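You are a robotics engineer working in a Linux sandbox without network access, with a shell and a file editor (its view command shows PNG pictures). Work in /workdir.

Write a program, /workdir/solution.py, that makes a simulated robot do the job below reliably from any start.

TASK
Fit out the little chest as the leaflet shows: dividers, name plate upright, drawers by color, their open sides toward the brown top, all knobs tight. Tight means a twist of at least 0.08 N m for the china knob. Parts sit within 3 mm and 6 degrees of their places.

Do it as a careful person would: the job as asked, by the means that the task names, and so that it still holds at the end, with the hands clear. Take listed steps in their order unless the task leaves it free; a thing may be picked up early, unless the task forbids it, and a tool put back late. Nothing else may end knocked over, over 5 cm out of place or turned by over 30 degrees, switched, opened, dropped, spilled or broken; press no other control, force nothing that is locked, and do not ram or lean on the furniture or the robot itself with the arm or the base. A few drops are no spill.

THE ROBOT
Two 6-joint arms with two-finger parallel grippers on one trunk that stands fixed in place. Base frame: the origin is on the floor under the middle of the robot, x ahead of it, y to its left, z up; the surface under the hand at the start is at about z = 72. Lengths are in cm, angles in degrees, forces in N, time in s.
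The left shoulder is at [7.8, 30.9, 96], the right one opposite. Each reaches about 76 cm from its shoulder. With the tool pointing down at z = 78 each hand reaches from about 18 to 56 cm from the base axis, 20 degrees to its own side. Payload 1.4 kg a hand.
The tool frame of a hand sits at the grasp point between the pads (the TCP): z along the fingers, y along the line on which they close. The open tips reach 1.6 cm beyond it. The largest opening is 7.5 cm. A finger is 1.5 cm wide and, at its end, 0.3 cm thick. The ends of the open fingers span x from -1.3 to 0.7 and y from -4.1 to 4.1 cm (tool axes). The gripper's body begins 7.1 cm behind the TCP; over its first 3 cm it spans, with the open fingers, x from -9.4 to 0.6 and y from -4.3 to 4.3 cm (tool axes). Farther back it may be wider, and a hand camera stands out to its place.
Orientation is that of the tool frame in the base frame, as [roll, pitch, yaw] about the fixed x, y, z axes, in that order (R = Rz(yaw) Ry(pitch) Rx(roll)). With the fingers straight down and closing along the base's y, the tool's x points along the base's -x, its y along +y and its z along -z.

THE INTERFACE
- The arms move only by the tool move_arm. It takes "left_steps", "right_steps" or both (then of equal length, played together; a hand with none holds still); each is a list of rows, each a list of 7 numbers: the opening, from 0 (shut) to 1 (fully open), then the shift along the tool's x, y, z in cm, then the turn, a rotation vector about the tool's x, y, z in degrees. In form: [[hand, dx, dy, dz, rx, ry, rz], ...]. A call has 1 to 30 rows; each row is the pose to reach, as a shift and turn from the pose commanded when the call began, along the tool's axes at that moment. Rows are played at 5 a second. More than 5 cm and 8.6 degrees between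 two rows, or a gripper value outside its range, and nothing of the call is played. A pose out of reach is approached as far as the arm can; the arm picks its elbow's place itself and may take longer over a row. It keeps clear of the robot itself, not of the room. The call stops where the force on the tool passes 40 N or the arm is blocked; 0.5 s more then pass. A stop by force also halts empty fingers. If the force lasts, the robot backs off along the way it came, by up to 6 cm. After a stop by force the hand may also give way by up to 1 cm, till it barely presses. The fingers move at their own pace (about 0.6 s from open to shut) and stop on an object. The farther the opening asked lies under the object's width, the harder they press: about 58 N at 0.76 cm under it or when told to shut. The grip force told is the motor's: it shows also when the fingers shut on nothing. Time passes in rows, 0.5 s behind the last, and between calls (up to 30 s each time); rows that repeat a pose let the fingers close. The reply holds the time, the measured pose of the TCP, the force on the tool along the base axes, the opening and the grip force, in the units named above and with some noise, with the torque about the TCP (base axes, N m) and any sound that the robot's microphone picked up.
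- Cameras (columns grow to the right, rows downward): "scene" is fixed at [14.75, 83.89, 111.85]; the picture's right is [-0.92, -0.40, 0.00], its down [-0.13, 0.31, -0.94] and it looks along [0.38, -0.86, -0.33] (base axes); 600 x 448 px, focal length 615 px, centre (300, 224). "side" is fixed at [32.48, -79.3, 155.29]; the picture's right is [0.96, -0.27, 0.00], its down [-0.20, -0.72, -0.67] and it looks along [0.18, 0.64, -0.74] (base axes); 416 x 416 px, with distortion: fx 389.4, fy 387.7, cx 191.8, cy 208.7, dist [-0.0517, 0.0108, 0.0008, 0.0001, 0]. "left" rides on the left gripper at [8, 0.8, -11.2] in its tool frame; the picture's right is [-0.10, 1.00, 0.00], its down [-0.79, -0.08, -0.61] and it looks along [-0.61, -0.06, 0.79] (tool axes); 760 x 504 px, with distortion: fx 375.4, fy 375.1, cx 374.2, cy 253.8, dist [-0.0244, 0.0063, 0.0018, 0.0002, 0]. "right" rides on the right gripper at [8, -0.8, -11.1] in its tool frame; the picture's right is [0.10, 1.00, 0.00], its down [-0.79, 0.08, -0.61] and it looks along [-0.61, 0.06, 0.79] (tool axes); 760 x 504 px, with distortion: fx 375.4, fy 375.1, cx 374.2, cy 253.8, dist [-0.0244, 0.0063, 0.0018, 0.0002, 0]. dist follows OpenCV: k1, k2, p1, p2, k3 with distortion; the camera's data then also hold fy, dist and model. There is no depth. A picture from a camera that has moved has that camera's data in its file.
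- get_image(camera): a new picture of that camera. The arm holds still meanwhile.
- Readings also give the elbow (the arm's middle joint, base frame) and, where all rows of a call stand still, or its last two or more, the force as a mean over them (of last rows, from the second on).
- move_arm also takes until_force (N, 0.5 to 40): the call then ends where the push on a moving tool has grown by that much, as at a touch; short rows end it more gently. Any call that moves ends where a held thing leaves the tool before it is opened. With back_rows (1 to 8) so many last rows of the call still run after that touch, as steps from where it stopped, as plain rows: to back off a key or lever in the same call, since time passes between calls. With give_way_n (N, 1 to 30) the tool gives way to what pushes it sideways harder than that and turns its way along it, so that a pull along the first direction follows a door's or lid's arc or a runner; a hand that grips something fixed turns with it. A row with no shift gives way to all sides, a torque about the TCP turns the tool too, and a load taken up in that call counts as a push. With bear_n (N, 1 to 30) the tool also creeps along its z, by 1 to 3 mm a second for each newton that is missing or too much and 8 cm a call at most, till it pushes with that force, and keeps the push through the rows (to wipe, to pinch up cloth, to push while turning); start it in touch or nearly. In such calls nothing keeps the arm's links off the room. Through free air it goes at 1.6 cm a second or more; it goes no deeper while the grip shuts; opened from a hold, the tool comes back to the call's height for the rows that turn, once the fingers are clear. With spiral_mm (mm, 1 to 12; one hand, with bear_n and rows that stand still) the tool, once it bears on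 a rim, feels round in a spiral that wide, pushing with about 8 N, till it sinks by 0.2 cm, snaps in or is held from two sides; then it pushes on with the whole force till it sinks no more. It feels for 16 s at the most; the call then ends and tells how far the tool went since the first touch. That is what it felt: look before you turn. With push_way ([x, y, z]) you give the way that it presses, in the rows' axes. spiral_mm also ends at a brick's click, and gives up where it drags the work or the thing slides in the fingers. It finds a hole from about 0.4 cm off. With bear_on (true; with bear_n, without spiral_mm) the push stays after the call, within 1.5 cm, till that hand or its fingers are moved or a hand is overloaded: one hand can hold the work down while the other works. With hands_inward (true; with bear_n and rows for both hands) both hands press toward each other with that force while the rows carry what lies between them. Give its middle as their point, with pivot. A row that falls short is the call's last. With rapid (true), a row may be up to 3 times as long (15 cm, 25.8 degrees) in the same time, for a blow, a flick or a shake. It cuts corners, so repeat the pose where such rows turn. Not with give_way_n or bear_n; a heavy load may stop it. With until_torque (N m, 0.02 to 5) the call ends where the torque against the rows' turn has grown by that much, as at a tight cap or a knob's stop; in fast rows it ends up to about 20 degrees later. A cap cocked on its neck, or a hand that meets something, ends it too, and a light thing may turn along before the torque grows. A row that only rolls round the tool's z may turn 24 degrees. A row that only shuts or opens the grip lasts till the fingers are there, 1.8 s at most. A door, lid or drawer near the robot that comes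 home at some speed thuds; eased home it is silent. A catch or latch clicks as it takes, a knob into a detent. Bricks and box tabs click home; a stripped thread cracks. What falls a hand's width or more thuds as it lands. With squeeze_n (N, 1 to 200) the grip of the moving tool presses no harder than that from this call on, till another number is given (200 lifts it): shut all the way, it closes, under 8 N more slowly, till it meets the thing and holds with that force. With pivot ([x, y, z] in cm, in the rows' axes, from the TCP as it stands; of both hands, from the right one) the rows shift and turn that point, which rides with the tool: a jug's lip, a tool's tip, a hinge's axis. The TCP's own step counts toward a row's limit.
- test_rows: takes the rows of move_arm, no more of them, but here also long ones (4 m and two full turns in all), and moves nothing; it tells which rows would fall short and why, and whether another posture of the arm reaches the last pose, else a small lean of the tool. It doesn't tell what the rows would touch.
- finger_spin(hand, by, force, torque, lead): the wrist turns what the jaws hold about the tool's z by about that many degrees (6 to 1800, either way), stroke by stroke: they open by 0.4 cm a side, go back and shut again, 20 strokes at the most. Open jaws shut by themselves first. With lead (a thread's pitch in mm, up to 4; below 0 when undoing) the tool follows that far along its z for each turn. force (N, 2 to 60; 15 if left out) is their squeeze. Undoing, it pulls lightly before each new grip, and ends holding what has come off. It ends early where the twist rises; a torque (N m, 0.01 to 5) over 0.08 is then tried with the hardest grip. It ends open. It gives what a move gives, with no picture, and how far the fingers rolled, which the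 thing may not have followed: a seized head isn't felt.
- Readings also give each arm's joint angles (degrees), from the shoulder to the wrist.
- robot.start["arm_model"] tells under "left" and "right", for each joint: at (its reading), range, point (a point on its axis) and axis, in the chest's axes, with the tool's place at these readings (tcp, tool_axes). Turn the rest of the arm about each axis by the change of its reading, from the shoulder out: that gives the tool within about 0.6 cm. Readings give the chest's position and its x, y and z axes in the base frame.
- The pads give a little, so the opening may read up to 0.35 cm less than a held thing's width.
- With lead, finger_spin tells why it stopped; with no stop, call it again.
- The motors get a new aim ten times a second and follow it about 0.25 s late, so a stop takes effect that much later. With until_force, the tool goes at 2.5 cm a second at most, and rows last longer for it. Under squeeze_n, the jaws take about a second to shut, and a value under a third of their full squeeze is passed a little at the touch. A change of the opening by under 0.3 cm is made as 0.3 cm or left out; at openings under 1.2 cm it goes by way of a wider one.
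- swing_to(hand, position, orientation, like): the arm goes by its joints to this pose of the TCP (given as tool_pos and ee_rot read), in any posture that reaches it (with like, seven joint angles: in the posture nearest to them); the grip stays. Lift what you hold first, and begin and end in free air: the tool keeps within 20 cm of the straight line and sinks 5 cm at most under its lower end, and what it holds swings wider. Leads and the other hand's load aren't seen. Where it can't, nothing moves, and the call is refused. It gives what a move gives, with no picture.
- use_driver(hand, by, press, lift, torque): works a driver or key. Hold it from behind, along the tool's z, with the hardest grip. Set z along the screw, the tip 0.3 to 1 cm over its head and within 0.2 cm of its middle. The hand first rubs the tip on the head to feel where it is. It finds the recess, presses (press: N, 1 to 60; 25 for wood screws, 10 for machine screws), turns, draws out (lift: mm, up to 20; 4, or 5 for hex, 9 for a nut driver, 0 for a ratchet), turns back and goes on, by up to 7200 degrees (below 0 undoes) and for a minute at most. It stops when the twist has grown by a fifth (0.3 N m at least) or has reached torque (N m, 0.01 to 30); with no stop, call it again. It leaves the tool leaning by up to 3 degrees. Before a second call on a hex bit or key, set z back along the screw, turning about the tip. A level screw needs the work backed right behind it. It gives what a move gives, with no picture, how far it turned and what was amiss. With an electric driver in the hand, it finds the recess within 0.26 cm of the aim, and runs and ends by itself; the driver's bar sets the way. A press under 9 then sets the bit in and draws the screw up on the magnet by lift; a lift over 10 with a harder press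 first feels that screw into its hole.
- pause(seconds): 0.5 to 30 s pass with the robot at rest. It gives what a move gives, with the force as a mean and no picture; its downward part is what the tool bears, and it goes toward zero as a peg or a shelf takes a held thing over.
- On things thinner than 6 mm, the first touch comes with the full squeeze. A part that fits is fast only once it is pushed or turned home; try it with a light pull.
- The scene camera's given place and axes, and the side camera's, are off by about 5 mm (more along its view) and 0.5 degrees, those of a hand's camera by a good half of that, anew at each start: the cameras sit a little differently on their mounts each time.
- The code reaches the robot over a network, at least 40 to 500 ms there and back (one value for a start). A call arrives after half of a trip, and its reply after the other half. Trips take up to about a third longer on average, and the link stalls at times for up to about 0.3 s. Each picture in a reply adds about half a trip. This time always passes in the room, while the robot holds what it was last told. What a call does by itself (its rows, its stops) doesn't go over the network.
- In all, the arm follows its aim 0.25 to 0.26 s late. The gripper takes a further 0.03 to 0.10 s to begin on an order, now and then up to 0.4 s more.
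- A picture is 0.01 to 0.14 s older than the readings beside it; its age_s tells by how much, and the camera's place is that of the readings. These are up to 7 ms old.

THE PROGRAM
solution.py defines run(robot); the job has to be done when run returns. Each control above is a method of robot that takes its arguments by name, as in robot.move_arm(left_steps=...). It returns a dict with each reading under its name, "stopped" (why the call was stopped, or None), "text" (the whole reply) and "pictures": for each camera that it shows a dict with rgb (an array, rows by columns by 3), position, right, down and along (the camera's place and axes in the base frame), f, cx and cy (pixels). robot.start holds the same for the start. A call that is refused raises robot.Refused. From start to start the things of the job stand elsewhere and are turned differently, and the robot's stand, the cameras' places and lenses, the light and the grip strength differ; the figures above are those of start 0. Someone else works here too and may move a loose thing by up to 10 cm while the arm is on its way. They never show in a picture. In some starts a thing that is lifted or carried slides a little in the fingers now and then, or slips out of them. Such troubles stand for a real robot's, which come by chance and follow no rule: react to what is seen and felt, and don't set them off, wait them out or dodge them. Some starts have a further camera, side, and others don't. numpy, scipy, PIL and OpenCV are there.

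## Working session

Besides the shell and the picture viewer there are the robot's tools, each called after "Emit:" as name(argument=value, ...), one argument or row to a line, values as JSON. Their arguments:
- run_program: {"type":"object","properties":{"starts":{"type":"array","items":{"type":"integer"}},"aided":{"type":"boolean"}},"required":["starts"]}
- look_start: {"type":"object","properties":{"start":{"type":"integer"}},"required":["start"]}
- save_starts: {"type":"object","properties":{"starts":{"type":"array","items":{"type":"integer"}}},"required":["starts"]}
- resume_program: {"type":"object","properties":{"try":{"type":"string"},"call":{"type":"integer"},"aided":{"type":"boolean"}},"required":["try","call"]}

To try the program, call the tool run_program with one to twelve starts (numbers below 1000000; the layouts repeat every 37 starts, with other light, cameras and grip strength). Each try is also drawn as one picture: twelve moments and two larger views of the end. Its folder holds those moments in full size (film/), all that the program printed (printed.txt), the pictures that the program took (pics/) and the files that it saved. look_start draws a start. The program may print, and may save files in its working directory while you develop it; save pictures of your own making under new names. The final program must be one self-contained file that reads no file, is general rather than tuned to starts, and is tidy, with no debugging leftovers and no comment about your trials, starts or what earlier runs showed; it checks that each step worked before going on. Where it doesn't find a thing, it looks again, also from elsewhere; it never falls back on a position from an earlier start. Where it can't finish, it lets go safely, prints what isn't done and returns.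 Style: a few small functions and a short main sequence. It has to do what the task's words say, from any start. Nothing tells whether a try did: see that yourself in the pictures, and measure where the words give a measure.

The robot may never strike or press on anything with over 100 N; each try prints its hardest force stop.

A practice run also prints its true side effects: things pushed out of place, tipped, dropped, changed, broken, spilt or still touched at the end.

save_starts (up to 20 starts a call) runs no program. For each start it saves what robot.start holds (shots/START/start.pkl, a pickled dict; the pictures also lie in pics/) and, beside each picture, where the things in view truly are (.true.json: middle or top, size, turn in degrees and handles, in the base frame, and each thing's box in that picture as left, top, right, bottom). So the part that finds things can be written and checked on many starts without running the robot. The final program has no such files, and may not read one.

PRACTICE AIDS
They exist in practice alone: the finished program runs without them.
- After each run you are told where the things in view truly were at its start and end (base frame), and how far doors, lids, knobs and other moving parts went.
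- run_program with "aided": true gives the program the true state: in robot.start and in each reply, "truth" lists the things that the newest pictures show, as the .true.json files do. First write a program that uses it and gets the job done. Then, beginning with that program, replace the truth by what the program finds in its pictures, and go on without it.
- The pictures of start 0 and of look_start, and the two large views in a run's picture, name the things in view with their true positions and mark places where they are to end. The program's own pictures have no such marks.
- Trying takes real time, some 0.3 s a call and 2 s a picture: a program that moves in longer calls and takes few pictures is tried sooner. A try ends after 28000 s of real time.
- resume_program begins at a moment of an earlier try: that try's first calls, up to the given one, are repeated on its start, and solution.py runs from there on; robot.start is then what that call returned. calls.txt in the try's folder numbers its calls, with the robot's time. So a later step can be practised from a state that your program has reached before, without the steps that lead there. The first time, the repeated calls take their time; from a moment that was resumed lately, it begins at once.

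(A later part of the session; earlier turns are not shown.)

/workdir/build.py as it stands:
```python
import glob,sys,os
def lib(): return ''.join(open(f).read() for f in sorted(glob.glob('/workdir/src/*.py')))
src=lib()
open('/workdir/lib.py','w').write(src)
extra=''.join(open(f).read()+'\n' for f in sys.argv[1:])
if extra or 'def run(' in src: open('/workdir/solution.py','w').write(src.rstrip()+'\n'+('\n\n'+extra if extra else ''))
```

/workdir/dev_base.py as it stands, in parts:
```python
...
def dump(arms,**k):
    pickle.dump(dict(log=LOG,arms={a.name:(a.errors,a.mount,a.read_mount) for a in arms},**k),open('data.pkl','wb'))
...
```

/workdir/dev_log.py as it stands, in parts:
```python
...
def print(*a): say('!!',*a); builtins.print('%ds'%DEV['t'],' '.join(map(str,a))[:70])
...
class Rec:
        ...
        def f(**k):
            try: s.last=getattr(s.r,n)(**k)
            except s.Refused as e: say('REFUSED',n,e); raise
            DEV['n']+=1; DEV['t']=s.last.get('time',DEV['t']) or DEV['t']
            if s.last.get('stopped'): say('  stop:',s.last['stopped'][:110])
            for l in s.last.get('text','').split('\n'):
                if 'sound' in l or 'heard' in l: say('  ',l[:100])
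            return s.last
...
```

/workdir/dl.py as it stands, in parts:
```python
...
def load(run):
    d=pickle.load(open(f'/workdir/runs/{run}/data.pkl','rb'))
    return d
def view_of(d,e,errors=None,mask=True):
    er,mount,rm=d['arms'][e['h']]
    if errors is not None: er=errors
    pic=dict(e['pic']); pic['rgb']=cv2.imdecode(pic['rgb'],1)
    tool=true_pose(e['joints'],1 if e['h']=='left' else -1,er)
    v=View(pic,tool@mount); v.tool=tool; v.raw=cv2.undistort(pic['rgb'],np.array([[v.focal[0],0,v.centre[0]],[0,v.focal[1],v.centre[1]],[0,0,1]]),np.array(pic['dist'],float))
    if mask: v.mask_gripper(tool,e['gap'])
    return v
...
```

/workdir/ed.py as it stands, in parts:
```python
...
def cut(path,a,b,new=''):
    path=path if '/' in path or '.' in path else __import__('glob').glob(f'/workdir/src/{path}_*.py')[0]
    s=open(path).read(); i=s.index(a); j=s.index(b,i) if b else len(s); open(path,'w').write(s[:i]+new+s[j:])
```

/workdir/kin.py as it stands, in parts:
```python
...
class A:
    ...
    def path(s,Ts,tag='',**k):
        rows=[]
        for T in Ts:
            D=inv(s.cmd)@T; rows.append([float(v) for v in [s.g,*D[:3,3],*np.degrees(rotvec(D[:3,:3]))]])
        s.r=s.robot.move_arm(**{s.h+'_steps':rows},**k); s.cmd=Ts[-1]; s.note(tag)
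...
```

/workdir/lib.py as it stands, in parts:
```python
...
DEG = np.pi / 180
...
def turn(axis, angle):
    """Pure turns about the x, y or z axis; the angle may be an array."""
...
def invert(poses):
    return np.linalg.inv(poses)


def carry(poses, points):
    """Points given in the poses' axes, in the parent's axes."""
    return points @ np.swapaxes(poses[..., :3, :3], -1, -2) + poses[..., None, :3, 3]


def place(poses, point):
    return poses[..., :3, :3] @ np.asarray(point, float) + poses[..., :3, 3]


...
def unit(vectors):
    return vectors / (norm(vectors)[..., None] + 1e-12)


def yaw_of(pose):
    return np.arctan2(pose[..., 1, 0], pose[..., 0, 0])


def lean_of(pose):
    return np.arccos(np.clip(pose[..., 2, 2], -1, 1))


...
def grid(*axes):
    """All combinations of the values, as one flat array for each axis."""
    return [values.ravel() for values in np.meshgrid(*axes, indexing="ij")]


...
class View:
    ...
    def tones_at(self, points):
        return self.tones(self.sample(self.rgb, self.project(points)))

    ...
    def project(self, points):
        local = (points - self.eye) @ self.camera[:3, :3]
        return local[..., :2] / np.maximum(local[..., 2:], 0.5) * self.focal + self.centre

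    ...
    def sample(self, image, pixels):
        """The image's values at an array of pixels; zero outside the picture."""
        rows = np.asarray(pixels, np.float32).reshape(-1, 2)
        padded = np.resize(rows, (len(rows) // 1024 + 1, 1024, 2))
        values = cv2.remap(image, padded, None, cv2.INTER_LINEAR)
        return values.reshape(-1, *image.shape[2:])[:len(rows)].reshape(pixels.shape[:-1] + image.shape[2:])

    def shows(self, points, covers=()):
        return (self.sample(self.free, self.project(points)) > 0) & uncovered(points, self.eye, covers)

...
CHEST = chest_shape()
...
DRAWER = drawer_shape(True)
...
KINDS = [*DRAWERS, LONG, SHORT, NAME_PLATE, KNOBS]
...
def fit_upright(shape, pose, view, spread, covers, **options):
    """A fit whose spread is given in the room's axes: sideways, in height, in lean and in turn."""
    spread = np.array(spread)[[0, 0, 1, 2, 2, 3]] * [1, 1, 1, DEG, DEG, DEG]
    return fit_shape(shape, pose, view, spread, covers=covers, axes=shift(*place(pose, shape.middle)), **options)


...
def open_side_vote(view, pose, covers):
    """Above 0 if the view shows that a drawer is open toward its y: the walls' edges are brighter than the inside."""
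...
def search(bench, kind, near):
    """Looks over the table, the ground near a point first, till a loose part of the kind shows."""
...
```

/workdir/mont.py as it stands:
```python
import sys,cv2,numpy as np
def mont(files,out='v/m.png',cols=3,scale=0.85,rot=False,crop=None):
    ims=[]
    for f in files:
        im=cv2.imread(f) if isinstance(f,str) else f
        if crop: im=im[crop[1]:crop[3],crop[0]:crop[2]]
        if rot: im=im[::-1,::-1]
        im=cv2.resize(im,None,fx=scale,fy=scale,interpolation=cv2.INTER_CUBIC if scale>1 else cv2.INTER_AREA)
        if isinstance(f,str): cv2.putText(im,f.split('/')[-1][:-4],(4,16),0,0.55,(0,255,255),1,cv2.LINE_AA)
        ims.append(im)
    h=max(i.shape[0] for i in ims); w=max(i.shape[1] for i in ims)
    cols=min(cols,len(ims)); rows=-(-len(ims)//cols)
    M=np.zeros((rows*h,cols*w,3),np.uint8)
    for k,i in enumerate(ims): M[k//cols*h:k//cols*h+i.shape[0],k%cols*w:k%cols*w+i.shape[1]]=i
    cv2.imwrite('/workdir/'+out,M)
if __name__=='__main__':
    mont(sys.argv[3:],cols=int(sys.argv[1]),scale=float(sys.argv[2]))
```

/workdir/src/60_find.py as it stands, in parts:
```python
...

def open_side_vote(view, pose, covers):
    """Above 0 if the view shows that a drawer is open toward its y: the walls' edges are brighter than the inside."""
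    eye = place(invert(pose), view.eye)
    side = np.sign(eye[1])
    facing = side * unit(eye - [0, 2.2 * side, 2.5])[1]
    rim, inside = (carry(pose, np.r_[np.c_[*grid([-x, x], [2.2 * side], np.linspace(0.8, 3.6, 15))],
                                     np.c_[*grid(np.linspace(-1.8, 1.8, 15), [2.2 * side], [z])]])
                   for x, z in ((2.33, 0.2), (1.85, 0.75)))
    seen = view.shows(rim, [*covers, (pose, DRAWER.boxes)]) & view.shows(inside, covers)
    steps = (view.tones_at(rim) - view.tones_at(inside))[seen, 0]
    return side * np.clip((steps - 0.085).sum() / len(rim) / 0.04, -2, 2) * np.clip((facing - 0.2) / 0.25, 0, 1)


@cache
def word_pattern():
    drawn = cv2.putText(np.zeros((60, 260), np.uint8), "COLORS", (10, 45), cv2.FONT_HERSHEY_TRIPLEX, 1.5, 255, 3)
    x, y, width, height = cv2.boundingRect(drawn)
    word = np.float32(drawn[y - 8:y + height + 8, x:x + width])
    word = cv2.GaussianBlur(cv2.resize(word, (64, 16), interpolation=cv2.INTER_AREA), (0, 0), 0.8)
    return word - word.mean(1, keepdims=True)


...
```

```bash
cd /workdir && cat src/20_vision*
```

```text
# ---------------------------------------------------------------- pictures and edge fitting

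NO_BOXES = np.zeros((0, 2, 3))
COLOR_AXES = np.float32([[1 / 3, 1, 0.5], [1 / 3, -1, 0.5], [1 / 3, 0, -1]])
PAINT_SPREAD = np.float32([0.25, 0.06, 0.08])
FINGER_OUTSIDE = np.array([[0.61, 0.295, 1.45], [0.61, 0.75, -1.1], [0.61, 1.21, -2.2], [0.61, 2.134, -4.4]])
FINGER_INSIDE = np.array([[0.3, 0.01, 1.65], [-0.514, 0.01, 1.6], [-1.144, 0.0, 0.9], [-1.929, 0.01, 0.0],
                          [-3.113, 0.095, -1.3], [-4.366, 0.178, -2.7]])
FINGER_TIP = np.array([[0.61, 0.05, 1.56], [0.61, 0.16, 1.56]])


def on_finger(points, side, gap):
    return (np.asarray(points) + [0, gap / 2, 0]) * [1, side, 1]


class Shape:
    """Points along a thing's edges with the pieces of edge they stand for, and boxes that fill it, in its own axes."""

    def __init__(self, lines, boxes=NO_BOXES, step=0.25):
        points, tangents = [], []
        for line in lines:
            for a, b in itertools.pairwise(np.array(line, float)):
                count = max(1, round(norm(b - a) / step))
                points.append(a + np.outer((np.arange(count) + 0.5) / count, b - a))
                tangents.append(np.tile((b - a) / count, (count, 1)))
        self.points, self.tangents = np.vstack(points), np.vstack(tangents)
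        self.boxes = np.sort(np.array(boxes, float), axis=1)
        low, high = self.points.min(0), self.points.max(0)
        self.middle, self.radius = (low + high) / 2, norm(high - low) / 2

    @property
    def bounds(self):
        return np.array([self.boxes[:, 0].min(0), self.boxes[:, 1].max(0)])

    @property
    def corners(self):
        return np.c_[*grid(*self.bounds.T)]

    def edges(self, eye):
        """The edge points that the thing itself doesn't hide from the eye, and their pieces of edge."""
        seen = ~behind(self.points, eye, self.boxes)
        return self.points[seen], self.tangents[seen]


def behind(points, eye, boxes):
    """Which points one of the boxes hides from the eye."""
    enter, leave = 0.0, 1.0
    for axis in range(3):
        ray = eye[axis] - points[:, axis] + 1e-9
        first = (boxes[:, :1, axis] + 0.01 - points[:, axis]) / ray
        second = (boxes[:, 1:, axis] - 0.01 - points[:, axis]) / ray
        enter, leave = np.maximum(enter, np.minimum(first, second)), np.minimum(leave, np.maximum(first, second))
    return (leave > enter).any(0)


def uncovered(points, eye, covers):
    """Which points lie behind none of the covers, which are pairs of a pose and boxes."""
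    seen = np.ones(len(points), bool)
    for pose, boxes in covers:
        local = carry(invert(pose), np.vstack([points, eye]))
        seen &= ~behind(local[:-1], local[-1], boxes)
    return seen


def finger_shape(gap, step=0.15):
    lines = [on_finger(line, side, gap) for side in (-1, 1) for line in (FINGER_OUTSIDE, FINGER_INSIDE, FINGER_TIP)]
    return Shape(lines, step=step)


class View:
    """A picture without distortion, the camera's pose, and the mask of what the gripper leaves free."""

    def __init__(self, picture, camera, white=0.0):
        self.focal = np.array([picture["f"], picture.get("fy", picture["f"])])
        self.centre = np.array([picture["cx"], picture["cy"]])
        lens = np.c_[np.r_[np.diag(self.focal), [[0, 0]]], [*self.centre, 1]]
        bend = np.array(picture.get("dist", np.zeros(5)), float)
        straight = cv2.undistort(np.ascontiguousarray(picture["rgb"]), lens, bend)
        self.rgb = cv2.GaussianBlur(straight.astype(np.float32), (0, 0), 0.6)
        self.free = cv2.erode((straight.max(2) > 0).astype(np.uint8), np.ones((7, 7)), borderValue=0)
        self.camera, self.white = camera, white
        self.maps = {}

    def mask_gripper(self, tool, gap):
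        root = [[0.61, 2.7, -5.3], [0.61, 2.8, -7.5], [0.61, 0, -7.5], [-8.6, 0.3, -7.5]]
        finger = np.vstack([FINGER_TIP, FINGER_OUTSIDE, root, FINGER_INSIDE[::-1]])
        body = [[0.8, -7, -6.1], [0.8, 7, -6.1], [2, 7, -10.5], [2, -7, -10.5]]
        hidden = np.zeros_like(self.free)
        for outline in (on_finger(finger, -1, gap), on_finger(finger, 1, gap), np.array(body)):
            cv2.fillPoly(hidden, [self.project(carry(tool, outline)).round().astype(np.int32)], 1)
        self.free[cv2.dilate(hidden, np.ones((7, 7))) > 0] = 0

    @property
    def eye(self):
        return self.camera[:3, 3]

    def tones(self, rgb):
        """Brightness, redness and yellowness on a log scale, as against the table's."""
        return np.log(rgb + 8) @ COLOR_AXES - np.float32(self.white)

    def tones_at(self, points):
        return self.tones(self.sample(self.rgb, self.project(points)))

    def likeness(self, paint):
        """How much more each pixel is like the paint than like the table, from 0 to 1."""
        tones = self.tones(self.rgb)
        like, like_table = (np.exp(-0.5 * np.square(one / PAINT_SPREAD).sum(2)) for one in (tones - np.float32(paint), tones))
        return np.maximum(like - like_table, 0) * self.free

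    def project(self, points):
        local = (points - self.eye) @ self.camera[:3, :3]
        return local[..., :2] / np.maximum(local[..., 2:], 0.5) * self.focal + self.centre

    def on_level(self, pixels, height):
        """The points at a height that the pixels show."""
        flat = (pixels - self.centre) / self.focal
        rays = np.concatenate([flat, np.ones_like(flat[..., :1])], -1) @ self.camera[:3, :3].T
        return self.eye + rays * (height - self.eye[2]) / np.minimum(rays[..., 2:], -1e-3)

    def sample(self, image, pixels):
        """The image's values at an array of pixels; zero outside the picture."""
        rows = np.asarray(pixels, np.float32).reshape(-1, 2)
        padded = np.resize(rows, (len(rows) // 1024 + 1, 1024, 2))
        values = cv2.remap(image, padded, None, cv2.INTER_LINEAR)
        return values.reshape(-1, *image.shape[2:])[:len(rows)].reshape(pixels.shape[:-1] + image.shape[2:])

    def shows(self, points, covers=()):
        return (self.sample(self.free, self.project(points)) > 0) & uncovered(points, self.eye, covers)

    def find_edges(self, points, tangents, reach):
        """Across each point: the normal, the pixel of the likeliest edge within reach, how clear that edge is,
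        and the point's share of the outline."""
        pixels = self.project(points)
        pieces = self.project(points + tangents) - pixels
        along = unit(pieces)
        normals = along[:, ::-1] * [-1, 1]
        offsets = np.arange(-reach - 1, reach + 1.1, 0.5)
        across = pixels[:, None] + normals[:, None] * offsets[:, None]
        profile = sum(self.sample(self.rgb, across + step * along[:, None]) for step in (-1, 0, 1)) / 3
        slope = norm(profile[:, 2:] - profile[:, :-2])
        before, here, after = slope[:, :-2], slope[:, 1:-1], slope[:, 2:]
        peaks = (here > before) & (here >= after) & (here > 3) & (self.sample(self.free, across[:, 2:-2]) > 0)
        places = offsets[2:-2] + 0.25 * peaks * (before - after) / np.where(peaks, before - 2 * here + after, -1)
        merit = peaks * np.minimum(here, 25) * np.exp(-0.5 * (places / (0.6 * reach)) ** 2)
        best = np.arange(len(points)), merit.argmax(1)
        clear = peaks[best] * np.minimum(here[best] / 14, 1)
        return normals, pixels + normals * places[best][:, None], clear, np.minimum(norm(pieces) / 4, 2)

    def edge_maps(self, shrink):
        """Of the shrunk picture, for each of 8 directions: how well an edge that runs this way shows nearby."""
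        if shrink not in self.maps:
            small, free = (cv2.resize(image, None, fx=1 / shrink, fy=1 / shrink, interpolation=cv2.INTER_AREA)
                           for image in (np.sqrt(self.rgb + 10), self.free.astype(np.float32)))
            slope = cv2.Sobel(small, -1, 1, 0) + 1j * cv2.Sobel(small, -1, 0, 1)
            doubled = (slope ** 2).sum(2)
            size = np.sqrt(abs(doubled))
            strength = np.minimum(size / 4, 1) * size / (cv2.dilate(size, np.ones((3, 3))) + 0.01) * (free > 0.99)
            maps = []
            for way in range(8):
                match = np.maximum(-np.cos(np.angle(doubled) - way * np.pi / 4), 0) ** 4
                near = cv2.GaussianBlur(cv2.dilate((strength * match).astype(np.float32), np.ones((3, 3))), (0, 0), 1.0)
                maps.append(np.pad((near - 0.6 * cv2.blur(near, (21, 21)) - 0.1) * free, 1))
            self.maps[shrink] = np.array(maps)
        return self.maps[shrink]


def scan(shape, pose, view, radius, covers=()):
    """Slides a shape over the view, by a radius in cm at most. Gives its best score and the pose that has it."""
    middle = place(pose, shape.middle)
    scale = view.focal[0] / max((middle - view.eye) @ view.camera[:3, 2], 5)
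    shrink = int(np.clip(shape.radius * scale / 28 + 0.5, 1, 6))
    maps = view.edge_maps(shrink)
    points, tangents = shape.edges(place(invert(pose), view.eye))
    seen = uncovered(carry(pose, points), view.eye, covers)
    points, tangents = carry(pose, points[seen]), tangents[seen] @ pose[:3, :3].T
    pixels = view.project(points)
    along = view.project(points + tangents) - pixels
    ways = np.round(np.arctan2(along[:, 1], along[:, 0]) * 8 / np.pi).astype(int) % 8
    reach = int(radius * scale / shrink / 2) + 1
    steps = 2 * np.arange(-reach, reach + 1)
    columns, rows = np.round((pixels.T + 0.5) / shrink + 0.5).astype(int)[:, :, None] + steps
    looked_up = maps[ways[:, None, None], rows.clip(0, maps.shape[1] - 1)[:, :, None],
                     columns.clip(0, maps.shape[2] - 1)[:, None]]
    scores = np.tensordot(norm(along), looked_up, 1) / (norm(along).sum() + 1)
    row, column = np.unravel_index(scores.argmax(), scores.shape)
    moved = view.on_level(view.project(middle) + shrink * steps[[column, row]], middle[2])
    return scores.max(), shift(*moved - middle) @ pose


@dataclass
class Fit:
    pose: np.ndarray
    quality: float
    count: float
    strain: float = 0.0

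    @property
    def evidence(self):
        return (self.quality - 0.4) * self.count - self.strain


def match_edges(shape, frame, inner, view, reach, covers):
    """The shape's visible edge points in the frame's axes, and the edges that the view has near them."""
    pose = frame @ inner
    points, tangents = shape.edges(place(invert(pose), view.eye))
    seen = view.shows(carry(pose, points), covers)
    found = view.find_edges(carry(pose, points[seen]), tangents[seen] @ pose[:3, :3].T, reach)
    return view, carry(inner, points[seen]), *found


def edge_errors(frame, view, points, normals, targets):
    """How far the edges lie from the projected points, and how that changes with a twist of the frame."""
    to_camera = invert(view.camera) @ frame
    local = carry(to_camera, points)
    pull = normals * view.focal / local[:, 2:]
    pull = np.c_[pull, -(pull * local[:, :2]).sum(1) / local[:, 2]] @ to_camera[:3, :3]
    return ((targets - view.project(carry(frame, points))) * normals).sum(1), np.c_[pull, np.cross(points, pull)]


def fit_shape(shape, pose, view, spread, reaches=(8, 5, 3, 2), covers=(), anchor=None, axes=None):
    """Moves a shape onto the edges in a view. The spread tells how far it may lie from the anchor,
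    along and about the given axes. Both are the first pose unless they are given."""
    anchor = pose if anchor is None else anchor
    axes = anchor if axes is None else axes
    inner = invert(axes) @ anchor
    frame = pose @ invert(inner)
    stiffness = np.diag(1 / np.square(spread))
    for reach in reaches:
        *match, clear, shares = match_edges(shape, frame, inner, view, reach, covers)
        if shares.sum() < 6:
            return Fit(pose, 0.0, 0)
        for _ in range(2):
            errors, slopes = edge_errors(frame, *match)
            weighted = slopes.T * clear * shares / (1 + (4 * errors / reach) ** 2)
            back = stiffness @ to_twist(invert(frame) @ axes)
            frame = frame @ from_twist(np.linalg.solve(weighted @ slopes + stiffness, weighted @ errors + back))
    strain = np.square(to_twist(invert(axes) @ frame) / spread).sum() / 2
    return Fit(frame @ inner, np.average(clear * (abs(errors) < 1), weights=shares), shares.sum(), strain)


def best_fit(shape, poses, view, spread, tries=20, **options):
    """The best fit from the poses, and from chance poses near the best one while that isn't clear."""
    options.setdefault("anchor", poses[0])
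    best = max((fit_shape(shape, pose, view, spread, **options) for pose in poses), key=lambda fit: fit.evidence)
    chance = np.random.default_rng(0)
    for _ in range(tries):
        if best.quality > 0.92:
            break
        centre = shift(*place(best.pose, shape.middle))
        steps = chance.normal(size=7)
        sight = centre[:3, 3] - view.eye
        twist = np.r_[norm(sight) * 0.007 * steps[:3] + sight * 0.03 * steps[3], np.median(spread[3:]) * steps[4:] / 2]
        fit = fit_shape(shape, centre @ from_twist(twist) @ invert(centre) @ best.pose, view, spread, **options)
        best = max(best, fit, key=lambda fit: fit.evidence)
    return best


def table_color(views):
    """The commonest color in the views."""
    colors = np.vstack([view.tones(view.rgb[::4, ::4][view.free[::4, ::4] > 0]) + view.white for view in views])
    common = np.median(colors, 0)
    for _ in range(6):
        common = colors[norm((colors - common) / PAINT_SPREAD) < 1].mean(0)
    return common


def loose(cm, degrees):
    """A spread that is the same along all axes."""
    return np.array([cm] * 3 + [degrees * DEG] * 3)
```

```bash
cd /workdir && cat > d1.py <<'E'
from dl import *
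import re,glob,os
out=[]
for run in sorted(glob.glob('runs/03[1289]_*')+glob.glob('runs/04*')):
    if not os.path.exists(run+'/data.pkl') or not os.path.exists(run+'/log.txt'): continue
    r=os.path.basename(run); d=load(r); L=open(run+'/log.txt').read().split('\n')
    pend=[]
    def flush(yaw,name):
        for i in pend:
            e=d['log'][i]; f=[p for n,p in e['fits'] if n=='DRAWER']
            if not f: continue
            p=f[0]
            if np.cos(yaw_of(p)-yaw*DEG)<0: p=p@turn('z',np.pi)
            out.append(dict(run=r,i=i,name=name,pose=p,e=dict(e,truth=None,fits=None),arms=d['arms'],white=d['white']))
    for l in L:
        m=re.search(r'close q([\d.]+) vote (\S+) pics \[(.*)\]',l)
        if m and float(m[1])>.6: pend+=eval('['+m[3]+']')
        m=re.search(r'LOCATE (\w+) (\w+)? ?\[.*?\] l(\d+) y(-?\d+)',l)
        if m:
            if m[2]=='drawer': flush(int(m[4]),m[1])
            pend=[]
    if r=='038_start104': pend=pend[:12]; flush(154,'grey')
pickle.dump(out,open('drw.pkl','wb')); print(len(out))
E
python d1.py; cat > d2.py <<'E'
from dl import *
from mont import mont
D=pickle.load(open('drw.pkl','rb'))
T={1:[],-1:[]}
for s in D:
    v=view_of(s,s['e']); v.white=s['white'][s['e']['h']]
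    pose=fit_upright(DRAWER,s['pose'],v,(0.3,0.2,2,2),[]).pose
    eye=place(invert(pose),v.eye); side=int(np.sign(eye[1])); facing=side*unit(eye-[0,2.2*side,2.5])[1]
    if facing<.35: continue
    z,x=grid(np.linspace(5.3,-.5,88),np.linspace(-3.1,3.1,94))
    im=v.sample(v.rgb,v.project(carry(pose,np.c_[x,0*x+2.2*side,z]))).reshape(88,94,3).clip(0,255).astype(np.uint8)[:,:,::-1].copy()
    vote=open_side_vote(v,pose,[])
    cv2.putText(im,'%.1f %.2f'%(vote,facing),(1,10),0,.35,(255,255,255),1)
    T[side].append((vote,im))
for side in (1,-1):
    T[side].sort(key=lambda t:t[0]); print(side,len(T[side]),[round(t[0],1) for t in T[side]][:30])
mont([t[1] for t in T[1][:64]]+[t[1] for t in T[-1][:64]],cols=16,scale=1)
E
python d2.py
```

```text
324
1 97 [np.float64(-1.0), np.float64(-1.0), np.float64(-0.8), np.float64(-0.6), np.float64(-0.4), np.float64(0.1), np.float64(0.3), np.float64(0.3), np.float64(0.4), np.float64(0.6), np.float64(1.3), np.float64(1.3), np.float64(1.4), np.float64(1.5), np.float64(1.6), np.float64(1.7), np.float64(1.9), np.float64(2.0), np.float64(2.0), np.float64(2.0), np.float64(2.0), np.float64(2.0), np.float64(2.0), np.float64(2.0), np.float64(2.0), np.float64(2.0), np.float64(2.0), np.float64(2.0), np.float64(2.0), np.float64(2.0)]
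-1 86 [np.float64(-0.2), np.float64(-0.1), np.float64(-0.1), np.float64(-0.1), np.float64(0.0), np.float64(0.2), np.float64(0.2), np.float64(0.2), np.float64(0.3), np.float64(0.5), np.float64(0.5), np.float64(0.5), np.float64(0.5), np.float64(0.6), np.float64(0.7), np.float64(0.7), np.float64(0.8), np.float64(0.8), np.float64(0.8), np.float64(0.8), np.float64(0.9), np.float64(0.9), np.float64(1.0), np.float64(1.0), np.float64(1.1), np.float64(1.2), np.float64(1.3), np.float64(1.4), np.float64(1.8), np.float64(1.9)]
```

View /workdir/v/m.png

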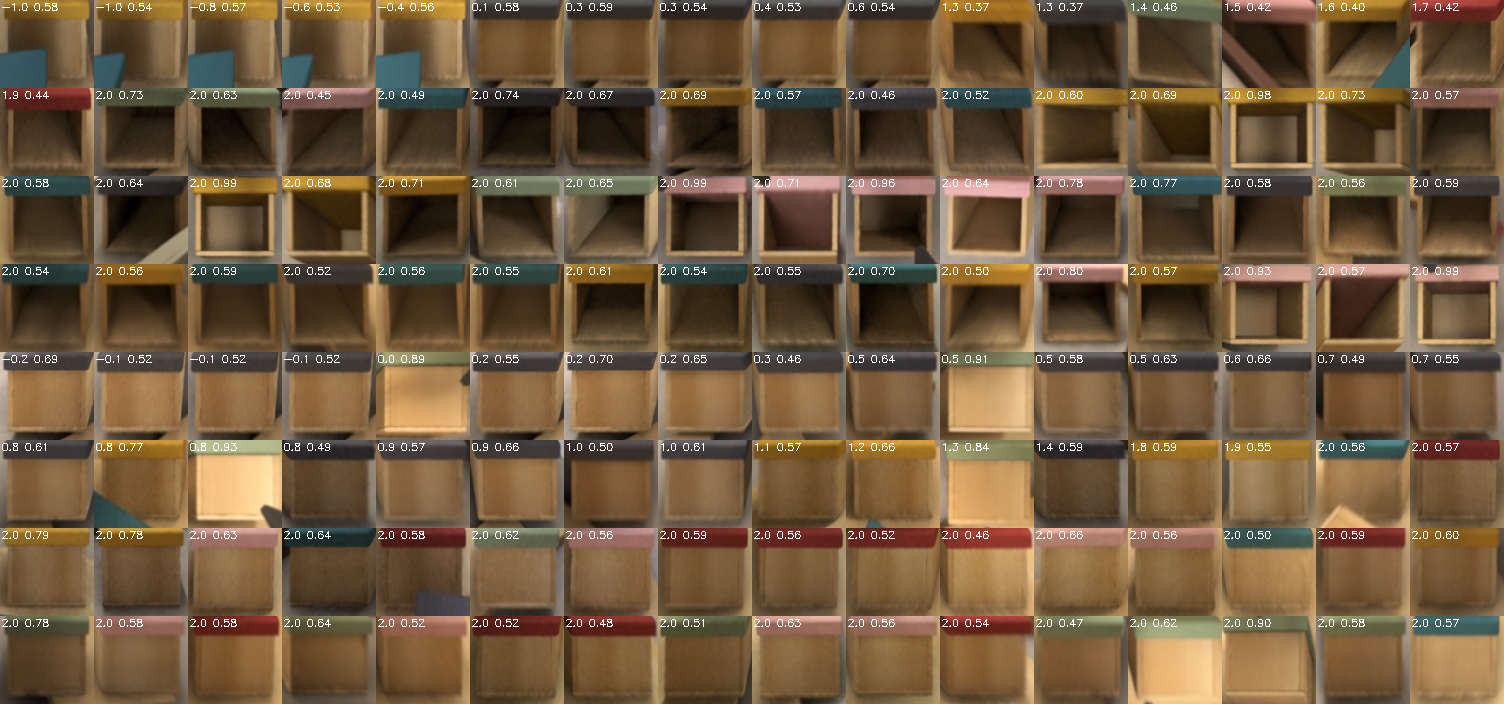

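```bash
cd /workdir && cat > d3.py <<'E'
from dl import *
import lib
D=pickle.load(open('drw.pkl','rb'))
K={k.name:k for k in KINDS}
R=[]
for s in D:
    v=view_of(s,s['e']); v.white=s['white'][s['e']['h']]
    cov=[(p,(K[n].shape if n in K else CHEST).boxes) for n,p,seat,h in s['e']['parts'] or [] if n!='rails' and not n.startswith(s['name']+' ')]
    pose=fit_upright(DRAWER,s['pose'],v,(0.3,0.2,2,2),cov).pose
    eye=place(invert(pose),v.eye); side=int(np.sign(eye[1])); facing=side*unit(eye-[0,2.2*side,2.5])[1]
    if facing<.22: continue
    rim, inside = (carry(pose, np.r_[np.c_[*grid([-x, x], [2.2 * side], np.linspace(0.8, 3.6, 15))],
                                     np.c_[*grid(np.linspace(-1.8, 1.8, 15), [2.2 * side], [z])]])
                   for x, z in ((2.33, 0.2), (1.85, 0.75)))
    seen = v.shows(rim, [*cov, (pose, DRAWER.boxes)]) & v.shows(inside, cov)
    st=(v.tones_at(rim) - v.tones_at(inside))[:,0]
    if seen.sum()<5: continue
    R.append((side,st[seen].mean(),np.percentile(st[seen],75),seen.mean(),facing,s['run'],s['i'],s['name'],open_side_vote(v,pose,cov)))
for side in (1,-1):
    r=sorted([x for x in R if x[0]==side],key=lambda x:side*x[1])
    print(side,len(r),np.percentile([x[1] for x in r],[0,10,25,50,75,90,100]))
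    for x in r[:22]: print('  mean %.2f p75 %.2f seen %.2f facing %.2f %s %d %s vote %.1f'%x[1:])
E
python d3.py
```

```text
1 105 [0.05 0.1  0.32 0.48 0.63 0.86 1.31]
  mean 0.05 p75 0.11 seen 0.98 facing 0.28 032_start14 118 green vote -0.3
  mean 0.06 p75 0.11 seen 0.71 facing 0.58 032_start14 115 green vote -0.4
  mean 0.07 p75 0.15 seen 0.80 facing 0.54 032_start14 123 green vote -0.3
  mean 0.08 p75 0.16 seen 0.82 facing 0.53 032_start14 119 green vote -0.1
  mean 0.09 p75 0.16 seen 0.73 facing 0.56 032_start14 117 green vote 0.0
  mean 0.09 p75 0.19 seen 1.00 facing 0.58 032_start12 144 grey vote 0.1
  mean 0.09 p75 0.15 seen 0.73 facing 0.56 032_start14 121 green vote 0.1
  mean 0.10 p75 0.20 seen 0.96 facing 0.25 038_start100 130 pink vote 0.0
  mean 0.10 p75 0.19 seen 1.00 facing 0.59 032_start12 148 grey vote 0.3
  mean 0.10 p75 0.19 seen 1.00 facing 0.54 032_start12 142 grey vote 0.3
  mean 0.10 p75 0.21 seen 1.00 facing 0.53 032_start12 146 grey vote 0.4
  mean 0.11 p75 0.21 seen 1.00 facing 0.54 032_start12 150 grey vote 0.6
  mean 0.14 p75 0.22 seen 1.00 facing 0.46 032_start12 109 green vote 1.4
  mean 0.16 p75 0.20 seen 1.00 facing 0.33 038_start104 92 yellow vote 0.9
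  mean 0.22 p75 0.31 seen 0.58 facing 0.42 038_start109 132 pink vote 1.7
  mean 0.24 p75 0.60 seen 0.82 facing 0.40 038_start102 105 yellow vote 1.6
  mean 0.24 p75 0.41 seen 0.96 facing 0.24 032_start5 135 teal vote 0.3
  mean 0.25 p75 0.59 seen 0.96 facing 0.27 032_start0 145 green vote 0.6
  mean 0.26 p75 0.32 seen 1.00 facing 0.45 032_start0 162 pink vote 2.0
  mean 0.27 p75 0.37 seen 1.00 facing 0.27 032_start1 136 teal vote 0.6
  mean 0.28 p75 0.46 seen 1.00 facing 0.57 038_start104 109 pink vote 2.0
  mean 0.29 p75 0.72 seen 1.00 facing 0.98 032_start12 105 yellow vote 2.0
-1 110 [-0.11 -0.06 -0.04 -0.01  0.05  0.07  0.09]
  mean 0.09 p75 0.19 seen 1.00 facing 0.69 038_start104 130 grey vote -0.2
  mean 0.09 p75 0.15 seen 1.00 facing 0.52 038_start104 134 grey vote -0.1
  mean 0.09 p75 0.16 seen 1.00 facing 0.52 038_start104 136 grey vote -0.1
  mean 0.09 p75 0.14 seen 1.00 facing 0.52 038_start104 138 grey vote -0.1
  mean 0.08 p75 0.15 seen 0.69 facing 0.77 032_start20 104 yellow vote 0.0
  mean 0.08 p75 0.13 seen 0.96 facing 0.89 038_start106 122 green vote 0.0
  mean 0.08 p75 0.16 seen 0.96 facing 0.23 038_start104 139 grey vote 0.0
  mean 0.08 p75 0.12 seen 1.00 facing 0.55 038_start104 141 grey vote 0.2
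  mean 0.08 p75 0.18 seen 1.00 facing 0.70 038_start104 132 grey vote 0.2
  mean 0.08 p75 0.14 seen 1.00 facing 0.65 038_start85 159 grey vote 0.2
  mean 0.07 p75 0.17 seen 1.00 facing 0.46 038_start85 157 grey vote 0.3
  mean 0.07 p75 0.15 seen 0.96 facing 0.23 038_start104 133 grey vote 0.0
  mean 0.07 p75 0.15 seen 0.96 facing 0.23 038_start104 131 grey vote 0.0
  mean 0.07 p75 0.14 seen 0.96 facing 0.23 038_start104 135 grey vote 0.0
  mean 0.07 p75 0.19 seen 1.00 facing 0.64 032_start33 123 grey vote 0.5
  mean 0.07 p75 0.08 seen 1.00 facing 0.91 038_start100 154 green vote 0.5
  mean 0.07 p75 0.15 seen 0.96 facing 0.23 038_start104 137 grey vote 0.0
  mean 0.07 p75 0.18 seen 1.00 facing 0.58 038_start85 166 grey vote 0.5
  mean 0.06 p75 0.18 seen 1.00 facing 0.63 032_start33 125 grey vote 0.5
  mean 0.06 p75 0.14 seen 1.00 facing 0.66 038_start85 168 grey vote 0.6
  mean 0.06 p75 0.14 seen 1.00 facing 0.49 038_start109 150 grey vote 0.7
  mean 0.06 p75 0.16 seen 1.00 facing 0.55 032_start33 127 grey vote 0.7
```

```bash
cd /workdir && grep -n "pics \[14[0-9]\|pics \[15[0-9]" -A1 runs/032_start12/log.txt | head -30; grep -n "HEIGHT.*grey" runs/032_start12/log.txt;  grep -n "pics \[11[5-9]\|pics \[12[0-3]" -A1 runs/032_start14/log.txt | head -20; grep -n "pics \[109\|pics \[108" -A1 runs/032_start12/log.txt
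```

```text
160:473/878s  close q0.86 vote 0.4 pics [142, 143]
161:481/890s  close q0.76 vote -0.1 pics [144, 145]
162:489/902s  close q0.86 vote -0.4 pics [146, 147]
163:497/914s  close q0.75 vote -0.1 pics [148, 149]
164:505/926s  close q0.84 vote 0.6 pics [150, 151]
165-505/926s LOCATE grey drawer [20.3 45.2 75.2] l11 y-56 T[20.4, 45.0, 75.7] y123 t12
--
172:531/969s  close q0.85 vote -2.0 pics [156, 157]
173-531/969s LOCATE grey drawer [47.1 20.5 74.6] l0 y179 T[47.0, 20.4, 75.1] y180 t0
183:555/1010s   HEIGHT #164 grey drawer 0.23 T[40.9, 11.4, 76.0] y44 t0
321:940/1795s   HEIGHT #252 grey drawer 0.05 T[40.9, 11.4, 76.0] y44 t0
328:950/1818s   HEIGHT #256 grey drawer 1.93 T[40.9, 11.4, 77.9] y44 t1
120:373/719s  close q0.84 vote 0.4 pics [115, 116]
121:381/732s  close q0.86 vote -0.4 pics [117, 118]
122:389/745s  close q0.86 vote -0.1 pics [119, 120]
123:397/759s  close q0.89 vote 0.1 pics [121, 122]
124:405/772s  close q0.85 vote -0.3 pics [123, 124]
125-405/772s !! yellow drawer: it can't be made out
115:363/690s  close q0.77 vote 2.0 pics [109, 110]
116-363/690s LOCATE green drawer [26.3 58.1 75.1] l10 y65 T[26.3, 57.8, 75.6] y66 t14
```

```bash
cd /workdir && cat > d4.py <<'E'
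from dl import *
D=pickle.load(open('drw.pkl','rb'))
K={k.name:k for k in KINDS}
R=[]
for s in D:
    if s['run']=='032_start14' and 115<=s['i']<=124: s['name']='yellow'
    v=view_of(s,s['e']); v.white=s['white'][s['e']['h']]
    cov=[(p,(K[n].shape if n in K else CHEST).boxes) for n,p,seat,h in s['e']['parts'] or [] if n!='rails' and not n.startswith(s['name']+' ')]
    pose=fit_upright(DRAWER,s['pose'],v,(0.3,0.2,2,2),cov).pose
    eye=place(invert(pose),v.eye); side=int(np.sign(eye[1])); facing=side*unit(eye-[0,2.2*side,2.5])[1]
    if facing<.22: continue
    lab=side>0
    if (s['run']=='032_start14' and 115<=s['i']<=124) or (s['run']=='032_start12' and 142<=s['i']<=151): lab=False
    z,x=grid(np.arange(0,44)*.1,np.arange(-26,27)*.1)
    P=carry(pose,np.c_[x,0*x+2.2*side,z])
    R.append(dict(lab=lab,facing=facing,t=v.tones_at(P).reshape(44,53,3),seen=v.shows(P,[*cov,(pose,DRAWER.boxes)]).reshape(44,53),id=(s['run'],s['i'],s['name']),lean=lean_of(pose)))
pickle.dump(R,open('drw2.pkl','wb'))
E
python d4.py; cat > d5.py <<'E'
import pickle,numpy as np
np.set_printoptions(precision=2,suppress=True,linewidth=220)
R=pickle.load(open('drw2.pkl','rb'))
def feats(r):
    t=np.where(r['seen'],r['t'][...,0],np.nan); c=26
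    sides=lambda x,z0,z1: np.r_[t[z0:z1,c-x],t[z0:z1,c+x]]
    f={}
    f['old']=np.nanmean(np.r_[sides(23,8,37)-sides(18,8,37),t[2,8:45]-t[8,8:45]])
    f['sharp']=np.nanmean(np.r_[sides(23,8,37)-sides(20,8,37),t[2,8:45]-t[6,8:45]])
    f['sharp2']=np.nanmean(np.r_[sides(23,8,37)-2*sides(19,8,37)+sides(15,8,37),t[2,8:45]-2*t[6,8:45]+t[10,8:45]])
    f['upper']=np.nanmean(sides(23,22,40)-sides(19,22,40))
    f['sides']=np.nanmean(sides(23,10,40)-sides(19,10,40))
    f['vert']=np.nanmean(t[8:14,8:45])-np.nanmean(t[30:37,8:45])
    f['dark']=np.nanmedian(np.r_[sides(23,8,37),t[2,8:45]])-np.nanpercentile(t[8:37,8:45],20)
    return f
import warnings; warnings.simplefilter('ignore')
F=[feats(r) for r in R]; lab=np.array([r['lab'] for r in R]); fac=np.array([r['facing'] for r in R])
for k in F[0]:
    x=np.array([f[k] for f in F]); ok=np.isfinite(x)&(fac>.3)
    print(k,'open',np.sort(x[ok&lab])[:8],'closed',np.sort(x[ok&~lab])[-8:], np.median(x[ok&lab]).round(2),np.median(x[ok&~lab]).round(2))
E
python d5.py
```

```text
old open [0.15 0.15 0.17 0.22 0.23 0.24 0.24 0.24] closed [0.07 0.07 0.07 0.08 0.09 0.09 0.09 0.1 ] 0.47 -0.02
sharp open [0.12 0.13 0.15 0.17 0.19 0.21 0.22 0.22] closed [0.08 0.08 0.09 0.09 0.1  0.11 0.11 0.11] 0.43 -0.01
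sharp2 open [0.06 0.06 0.09 0.12 0.13 0.14 0.15 0.15] closed [0.11 0.11 0.11 0.12 0.12 0.13 0.14 0.14] 0.36 0.02
upper open [0.03 0.15 0.2  0.22 0.3  0.31 0.34 0.34] closed [0.06 0.06 0.07 0.07 0.07 0.08 0.08 0.08] 0.64 -0.0
sides open [0.03 0.15 0.2  0.2  0.22 0.25 0.27 0.31] closed [0.06 0.07 0.07 0.07 0.07 0.08 0.08 0.08] 0.57 -0.0
vert open [-0.54 -0.47 -0.19 -0.14 -0.13 -0.1  -0.09 -0.04] closed [0.02 0.04 0.09 0.1  0.11 0.11 0.14 0.24] 0.41 -0.08
dark open [0.36 0.37 0.56 0.57 0.58 0.58 0.6  0.6 ] closed [0.18 0.2  0.27 0.38 0.44 0.56 0.57 0.59] 0.87 0.03
```

```bash
cd /workdir && cat >> d5.py <<'E'
import cv2
from mont import mont
ims=[]
x=np.array([f['dark'] for f in F]); o=np.array([f['old'] for f in F])
def im(i):
    r=R[i]; t=r['t'][::-1,:,0]; a=np.clip((t-np.median(t))*150+128,0,255).astype(np.uint8); a=cv2.cvtColor(a,8); a[~r['seen'][::-1],0]=255
    a=cv2.resize(a,None,fx=3,fy=3); cv2.putText(a,'%.2f %.2f'%(o[i],x[i]),(1,12),0,.45,(0,0,255),1); print(r['id'],r['lab'],round(r['facing'],2),round(o[i],2),round(x[i],2)); return a
ok=np.isfinite(x)&(fac>.3)
c=np.where(ok&~lab)[0]; ims+=[im(i) for i in c[np.argsort(-x[c])[:8]]]
c=np.where(ok&lab)[0]; ims+=[im(i) for i in c[np.argsort(o[c])[:8]]]
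mont(ims,cols=8,scale=1)
E
python d5.py | tail -16
```

```text
('032_start14', 117, 'yellow') False 0.57 0.05 0.59
('032_start14', 121, 'yellow') False 0.56 0.05 0.57
('032_start14', 115, 'yellow') False 0.58 0.02 0.56
('032_start14', 123, 'yellow') False 0.54 0.03 0.44
('032_start14', 119, 'yellow') False 0.53 0.05 0.38
('038_start106', 122, 'green') False 0.89 0.09 0.27
('038_start100', 154, 'green') False 0.91 0.07 0.2
('038_start106', 127, 'green') False 0.96 -0.02 0.18
('032_start12', 109, 'green') True 0.46 0.15 0.37
('038_start104', 92, 'yellow') True 0.33 0.15 0.73
('038_start102', 105, 'yellow') True 0.4 0.17 0.72
('038_start109', 132, 'pink') True 0.42 0.22 0.36
('038_start102', 104, 'yellow') True 0.57 0.23 0.96
('038_start104', 109, 'pink') True 0.57 0.24 0.57
('032_start0', 162, 'pink') True 0.45 0.24 0.68
('038_start109', 105, 'yellow') True 0.57 0.24 0.94
```

View /workdir/v/m.png

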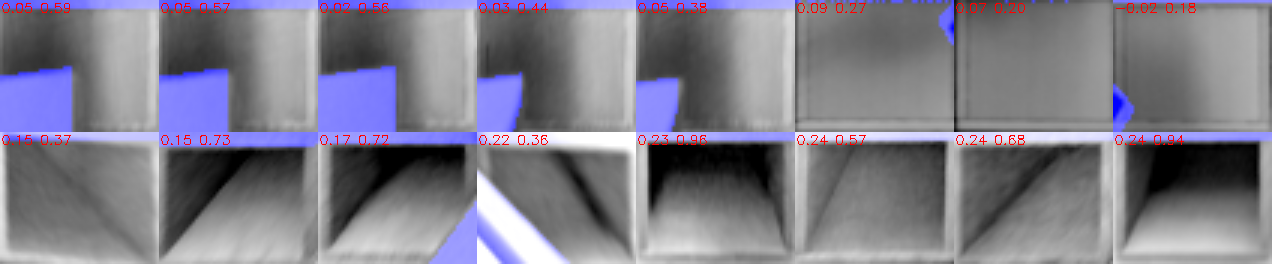

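```bash
cd /workdir && python - <<'E'
s=open('d5.py').read().split('import cv2')[0]
s=s.replace("    return f","""    st=np.r_[sides(23,8,37)-sides(18,8,37),t[2,8:45]-t[8,8:45]]
    f['abs']=np.nanmean(abs(st))
    f['abs3']=np.nanmean(abs(st-.03))
    st=np.r_[sides(23,8,40)-sides(19,8,40),t[2,8:45]-t[7,8:45]]
    f['absb']=np.nanmean(abs(st))
    I=t[8:38,8:45]
    f['vstd']=np.sqrt(np.nanmean((I-np.nanmean(I,0))**2))
    f['mix']=f['abs']+f['vstd']
    f['mix2']=f['old']+f['vstd']
    f['mix3']=f['old']+.5*f['vstd']
    return f""")
exec(s)
E
```

```text
old open [0.15 0.15 0.17 0.22 0.23 0.24 0.24 0.24] closed [0.07 0.07 0.07 0.08 0.09 0.09 0.09 0.1 ] 0.47 -0.02
sharp open [0.12 0.13 0.15 0.17 0.19 0.21 0.22 0.22] closed [0.08 0.08 0.09 0.09 0.1  0.11 0.11 0.11] 0.43 -0.01
sharp2 open [0.06 0.06 0.09 0.12 0.13 0.14 0.15 0.15] closed [0.11 0.11 0.11 0.12 0.12 0.13 0.14 0.14] 0.36 0.02
upper open [0.03 0.15 0.2  0.22 0.3  0.31 0.34 0.34] closed [0.06 0.06 0.07 0.07 0.07 0.08 0.08 0.08] 0.64 -0.0
sides open [0.03 0.15 0.2  0.2  0.22 0.25 0.27 0.31] closed [0.06 0.07 0.07 0.07 0.07 0.08 0.08 0.08] 0.57 -0.0
vert open [-0.54 -0.47 -0.19 -0.14 -0.13 -0.1  -0.09 -0.04] closed [0.02 0.04 0.09 0.1  0.11 0.11 0.14 0.24] 0.41 -0.08
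dark open [0.36 0.37 0.56 0.57 0.58 0.58 0.6  0.6 ] closed [0.18 0.2  0.27 0.38 0.44 0.56 0.57 0.59] 0.87 0.03
abs open [0.17 0.2  0.22 0.24 0.28 0.31 0.31 0.31] closed [0.12 0.13 0.13 0.13 0.13 0.13 0.14 0.14] 0.48 0.08
abs3 open [0.15 0.18 0.19 0.21 0.27 0.3  0.3  0.3 ] closed [0.13 0.13 0.13 0.13 0.13 0.14 0.15 0.17] 0.46 0.09
absb open [0.15 0.18 0.19 0.23 0.27 0.29 0.32 0.33] closed [0.12 0.12 0.12 0.12 0.13 0.13 0.13 0.13] 0.48 0.08
vstd open [0.06 0.07 0.08 0.1  0.11 0.11 0.11 0.11] closed [0.06 0.06 0.06 0.06 0.06 0.07 0.07 0.1 ] 0.21 0.04
mix open [0.24 0.38 0.42 0.45 0.47 0.5  0.51 0.51] closed [0.16 0.16 0.17 0.17 0.19 0.2  0.2  0.21] 0.76 0.12
mix2 open [0.22 0.37 0.38 0.45 0.46 0.47 0.48 0.49] closed [0.11 0.11 0.12 0.12 0.12 0.12 0.13 0.18] 0.72 0.03
mix3 open [0.18 0.3  0.3  0.34 0.35 0.37 0.38 0.39] closed [0.08 0.09 0.09 0.1  0.11 0.11 0.11 0.14] 0.59 0.0
```

```bash
cd /workdir && cat ed.py && python - <<'E'
from ed import *
cut('60','def open_side_vote','@cache\ndef word_pattern','''def open_side_vote(view, pose, covers):
    """Above 0 if the view shows that a drawer is open toward its y. The inside is darker than the walls' edges,
    and its shade changes from top to bottom, as the grain of the closed side doesn't."""
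    eye = place(invert(pose), view.eye)
    side = np.sign(eye[1])
    facing = side * unit(eye - [0, 2.2 * side, 2.5])[1]
    face = carry(pose, np.c_[*grid(np.arange(-23, 24) * 0.1, [2.2 * side], np.arange(38) * 0.1)])
    seen = view.shows(face, [*covers, (pose, DRAWER.boxes)])
    tones = np.ma.array(view.tones_at(face)[:, 0], mask=~seen).reshape(47, 38)
    inside = tones[5:-5, 8:]
    steps = np.ma.hstack([tones[0, 8:] - inside[0], tones[-1, 8:] - inside[-1], tones[5:-5, 2] - inside[:, 0]])
    if steps.count() < 30:
        return 0.0
    hollow = steps.mean() + (inside.T - inside.mean(1)).std()
    return side * np.clip((hollow - 0.22) / 0.06, -2, 2) * seen.mean() * np.clip((facing - 0.2) / 0.25, 0, 1)


''')
E
sed -n '/^def open_side_vote/,/^def word_pattern/p' src/60_find.py; grep -n "def grid" -A4 src/10_geometry.py; python build.py dev_log.py; python d3.py | cut -c1-100 | head -3; cat > d6.py <<'E'
exec(open('d3.py').read().split('for side in (1,-1)')[0])
r=sorted(R,key=lambda x:x[-1])
for x in r[:60]:
    if x[4]>.33: print(x[0],'  mean %.2f p75 %.2f seen %.2f facing %.2f %s %d %s vote %.1f'%x[1:])
E
python d6.py
```

```text
def sub(path,a,b,n=1):
    path=path if '/' in path or '.' in path else __import__('glob').glob(f'/workdir/src/{path}_*.py')[0]
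    s=open(path).read(); assert a in s,(path,a); open(path,'w').write(s.replace(a,b,n))
def cut(path,a,b,new=''):
    path=path if '/' in path or '.' in path else __import__('glob').glob(f'/workdir/src/{path}_*.py')[0]
    s=open(path).read(); i=s.index(a); j=s.index(b,i) if b else len(s); open(path,'w').write(s[:i]+new+s[j:])
def open_side_vote(view, pose, covers):
    """Above 0 if the view shows that a drawer is open toward its y. The inside is darker than the walls' edges,
    and its shade changes from top to bottom, as the grain of the closed side doesn't."""
    eye = place(invert(pose), view.eye)
    side = np.sign(eye[1])
    facing = side * unit(eye - [0, 2.2 * side, 2.5])[1]
    face = carry(pose, np.c_[*grid(np.arange(-23, 24) * 0.1, [2.2 * side], np.arange(38) * 0.1)])
    seen = view.shows(face, [*covers, (pose, DRAWER.boxes)])
    tones = np.ma.array(view.tones_at(face)[:, 0], mask=~seen).reshape(47, 38)
    inside = tones[5:-5, 8:]
    steps = np.ma.hstack([tones[0, 8:] - inside[0], tones[-1, 8:] - inside[-1], tones[5:-5, 2] - inside[:, 0]])
    if steps.count() < 30:
        return 0.0
    hollow = steps.mean() + (inside.T - inside.mean(1)).std()
    return side * np.clip((hollow - 0.22) / 0.06, -2, 2) * seen.mean() * np.clip((facing - 0.2) / 0.25, 0, 1)


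@cache
def word_pattern():
77:def grid(*axes):
78-    """All combinations of the values, as one flat array for each axis."""
79-    return [values.ravel() for values in np.meshgrid(*axes, indexing="ij")]
80-
81-
1 105 [0.05 0.1  0.32 0.48 0.63 0.86 1.31]
  mean 0.05 p75 0.11 seen 0.98 facing 0.28 032_start14 118 green vote -0.5
  mean 0.06 p75 0.11 seen 0.71 facing 0.58 032_start14 115 green vote -1.5
1   mean 0.09 p75 0.19 seen 1.00 facing 0.58 032_start12 144 grey vote -1.9
1   mean 0.07 p75 0.15 seen 0.80 facing 0.54 032_start14 123 green vote -1.8
1   mean 0.10 p75 0.19 seen 1.00 facing 0.59 032_start12 148 grey vote -1.8
1   mean 0.08 p75 0.16 seen 0.82 facing 0.53 032_start14 119 green vote -1.7
1   mean 0.10 p75 0.21 seen 1.00 facing 0.53 032_start12 146 grey vote -1.6
1   mean 0.10 p75 0.19 seen 1.00 facing 0.54 032_start12 142 grey vote -1.6
1   mean 0.11 p75 0.21 seen 1.00 facing 0.54 032_start12 150 grey vote -1.6
1   mean 0.06 p75 0.11 seen 0.71 facing 0.58 032_start14 115 green vote -1.5
1   mean 0.09 p75 0.15 seen 0.73 facing 0.56 032_start14 121 green vote -1.4
1   mean 0.09 p75 0.16 seen 0.73 facing 0.56 032_start14 117 green vote -1.4
1   mean 0.14 p75 0.22 seen 1.00 facing 0.46 032_start12 109 green vote -0.1
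-1   mean 0.08 p75 0.13 seen 0.96 facing 0.89 038_start106 122 green vote 0.6
-1   mean -0.06 p75 -0.03 seen 0.53 facing 0.56 038_start100 138 teal vote 1.1
-1   mean 0.05 p75 0.16 seen 1.00 facing 0.35 032_start0 195 grey vote 1.2
1   mean 0.41 p75 0.62 seen 1.00 facing 0.37 038_start106 107 yellow vote 1.3
1   mean 0.47 p75 0.69 seen 1.00 facing 0.37 038_start100 143 grey vote 1.3
1   mean 0.22 p75 0.31 seen 0.58 facing 0.42 038_start109 132 pink vote 1.4
1   mean 0.24 p75 0.60 seen 0.82 facing 0.40 038_start102 105 yellow vote 1.5
-1   mean 0.08 p75 0.15 seen 0.69 facing 0.77 032_start20 104 yellow vote 1.7
1   mean 0.41 p75 0.51 seen 1.00 facing 0.42 038_start104 83 red vote 1.7
-1   mean 0.07 p75 0.08 seen 1.00 facing 0.91 038_start100 154 green vote 1.7
-1   mean -0.04 p75 -0.01 seen 0.80 facing 0.58 032_start1 87 red vote 1.8
1   mean 0.57 p75 1.05 seen 0.80 facing 0.64 032_start12 156 grey vote 1.8
1   mean 0.98 p75 1.26 seen 0.89 facing 0.96 032_start14 140 pink vote 1.9
-1   mean 0.05 p75 0.07 seen 0.89 facing 0.93 038_start100 153 green vote 1.9
1   mean 0.52 p75 0.78 seen 1.00 facing 0.44 038_start104 82 red vote 1.9
1   mean 1.06 p75 1.13 seen 0.93 facing 0.96 038_start78 143 grey vote 1.9
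-1   mean -0.01 p75 0.00 seen 0.93 facing 0.96 038_start106 127 green vote 2.0
-1   mean 0.04 p75 0.11 seen 0.98 facing 0.66 032_start20 106 yellow vote 2.0
```

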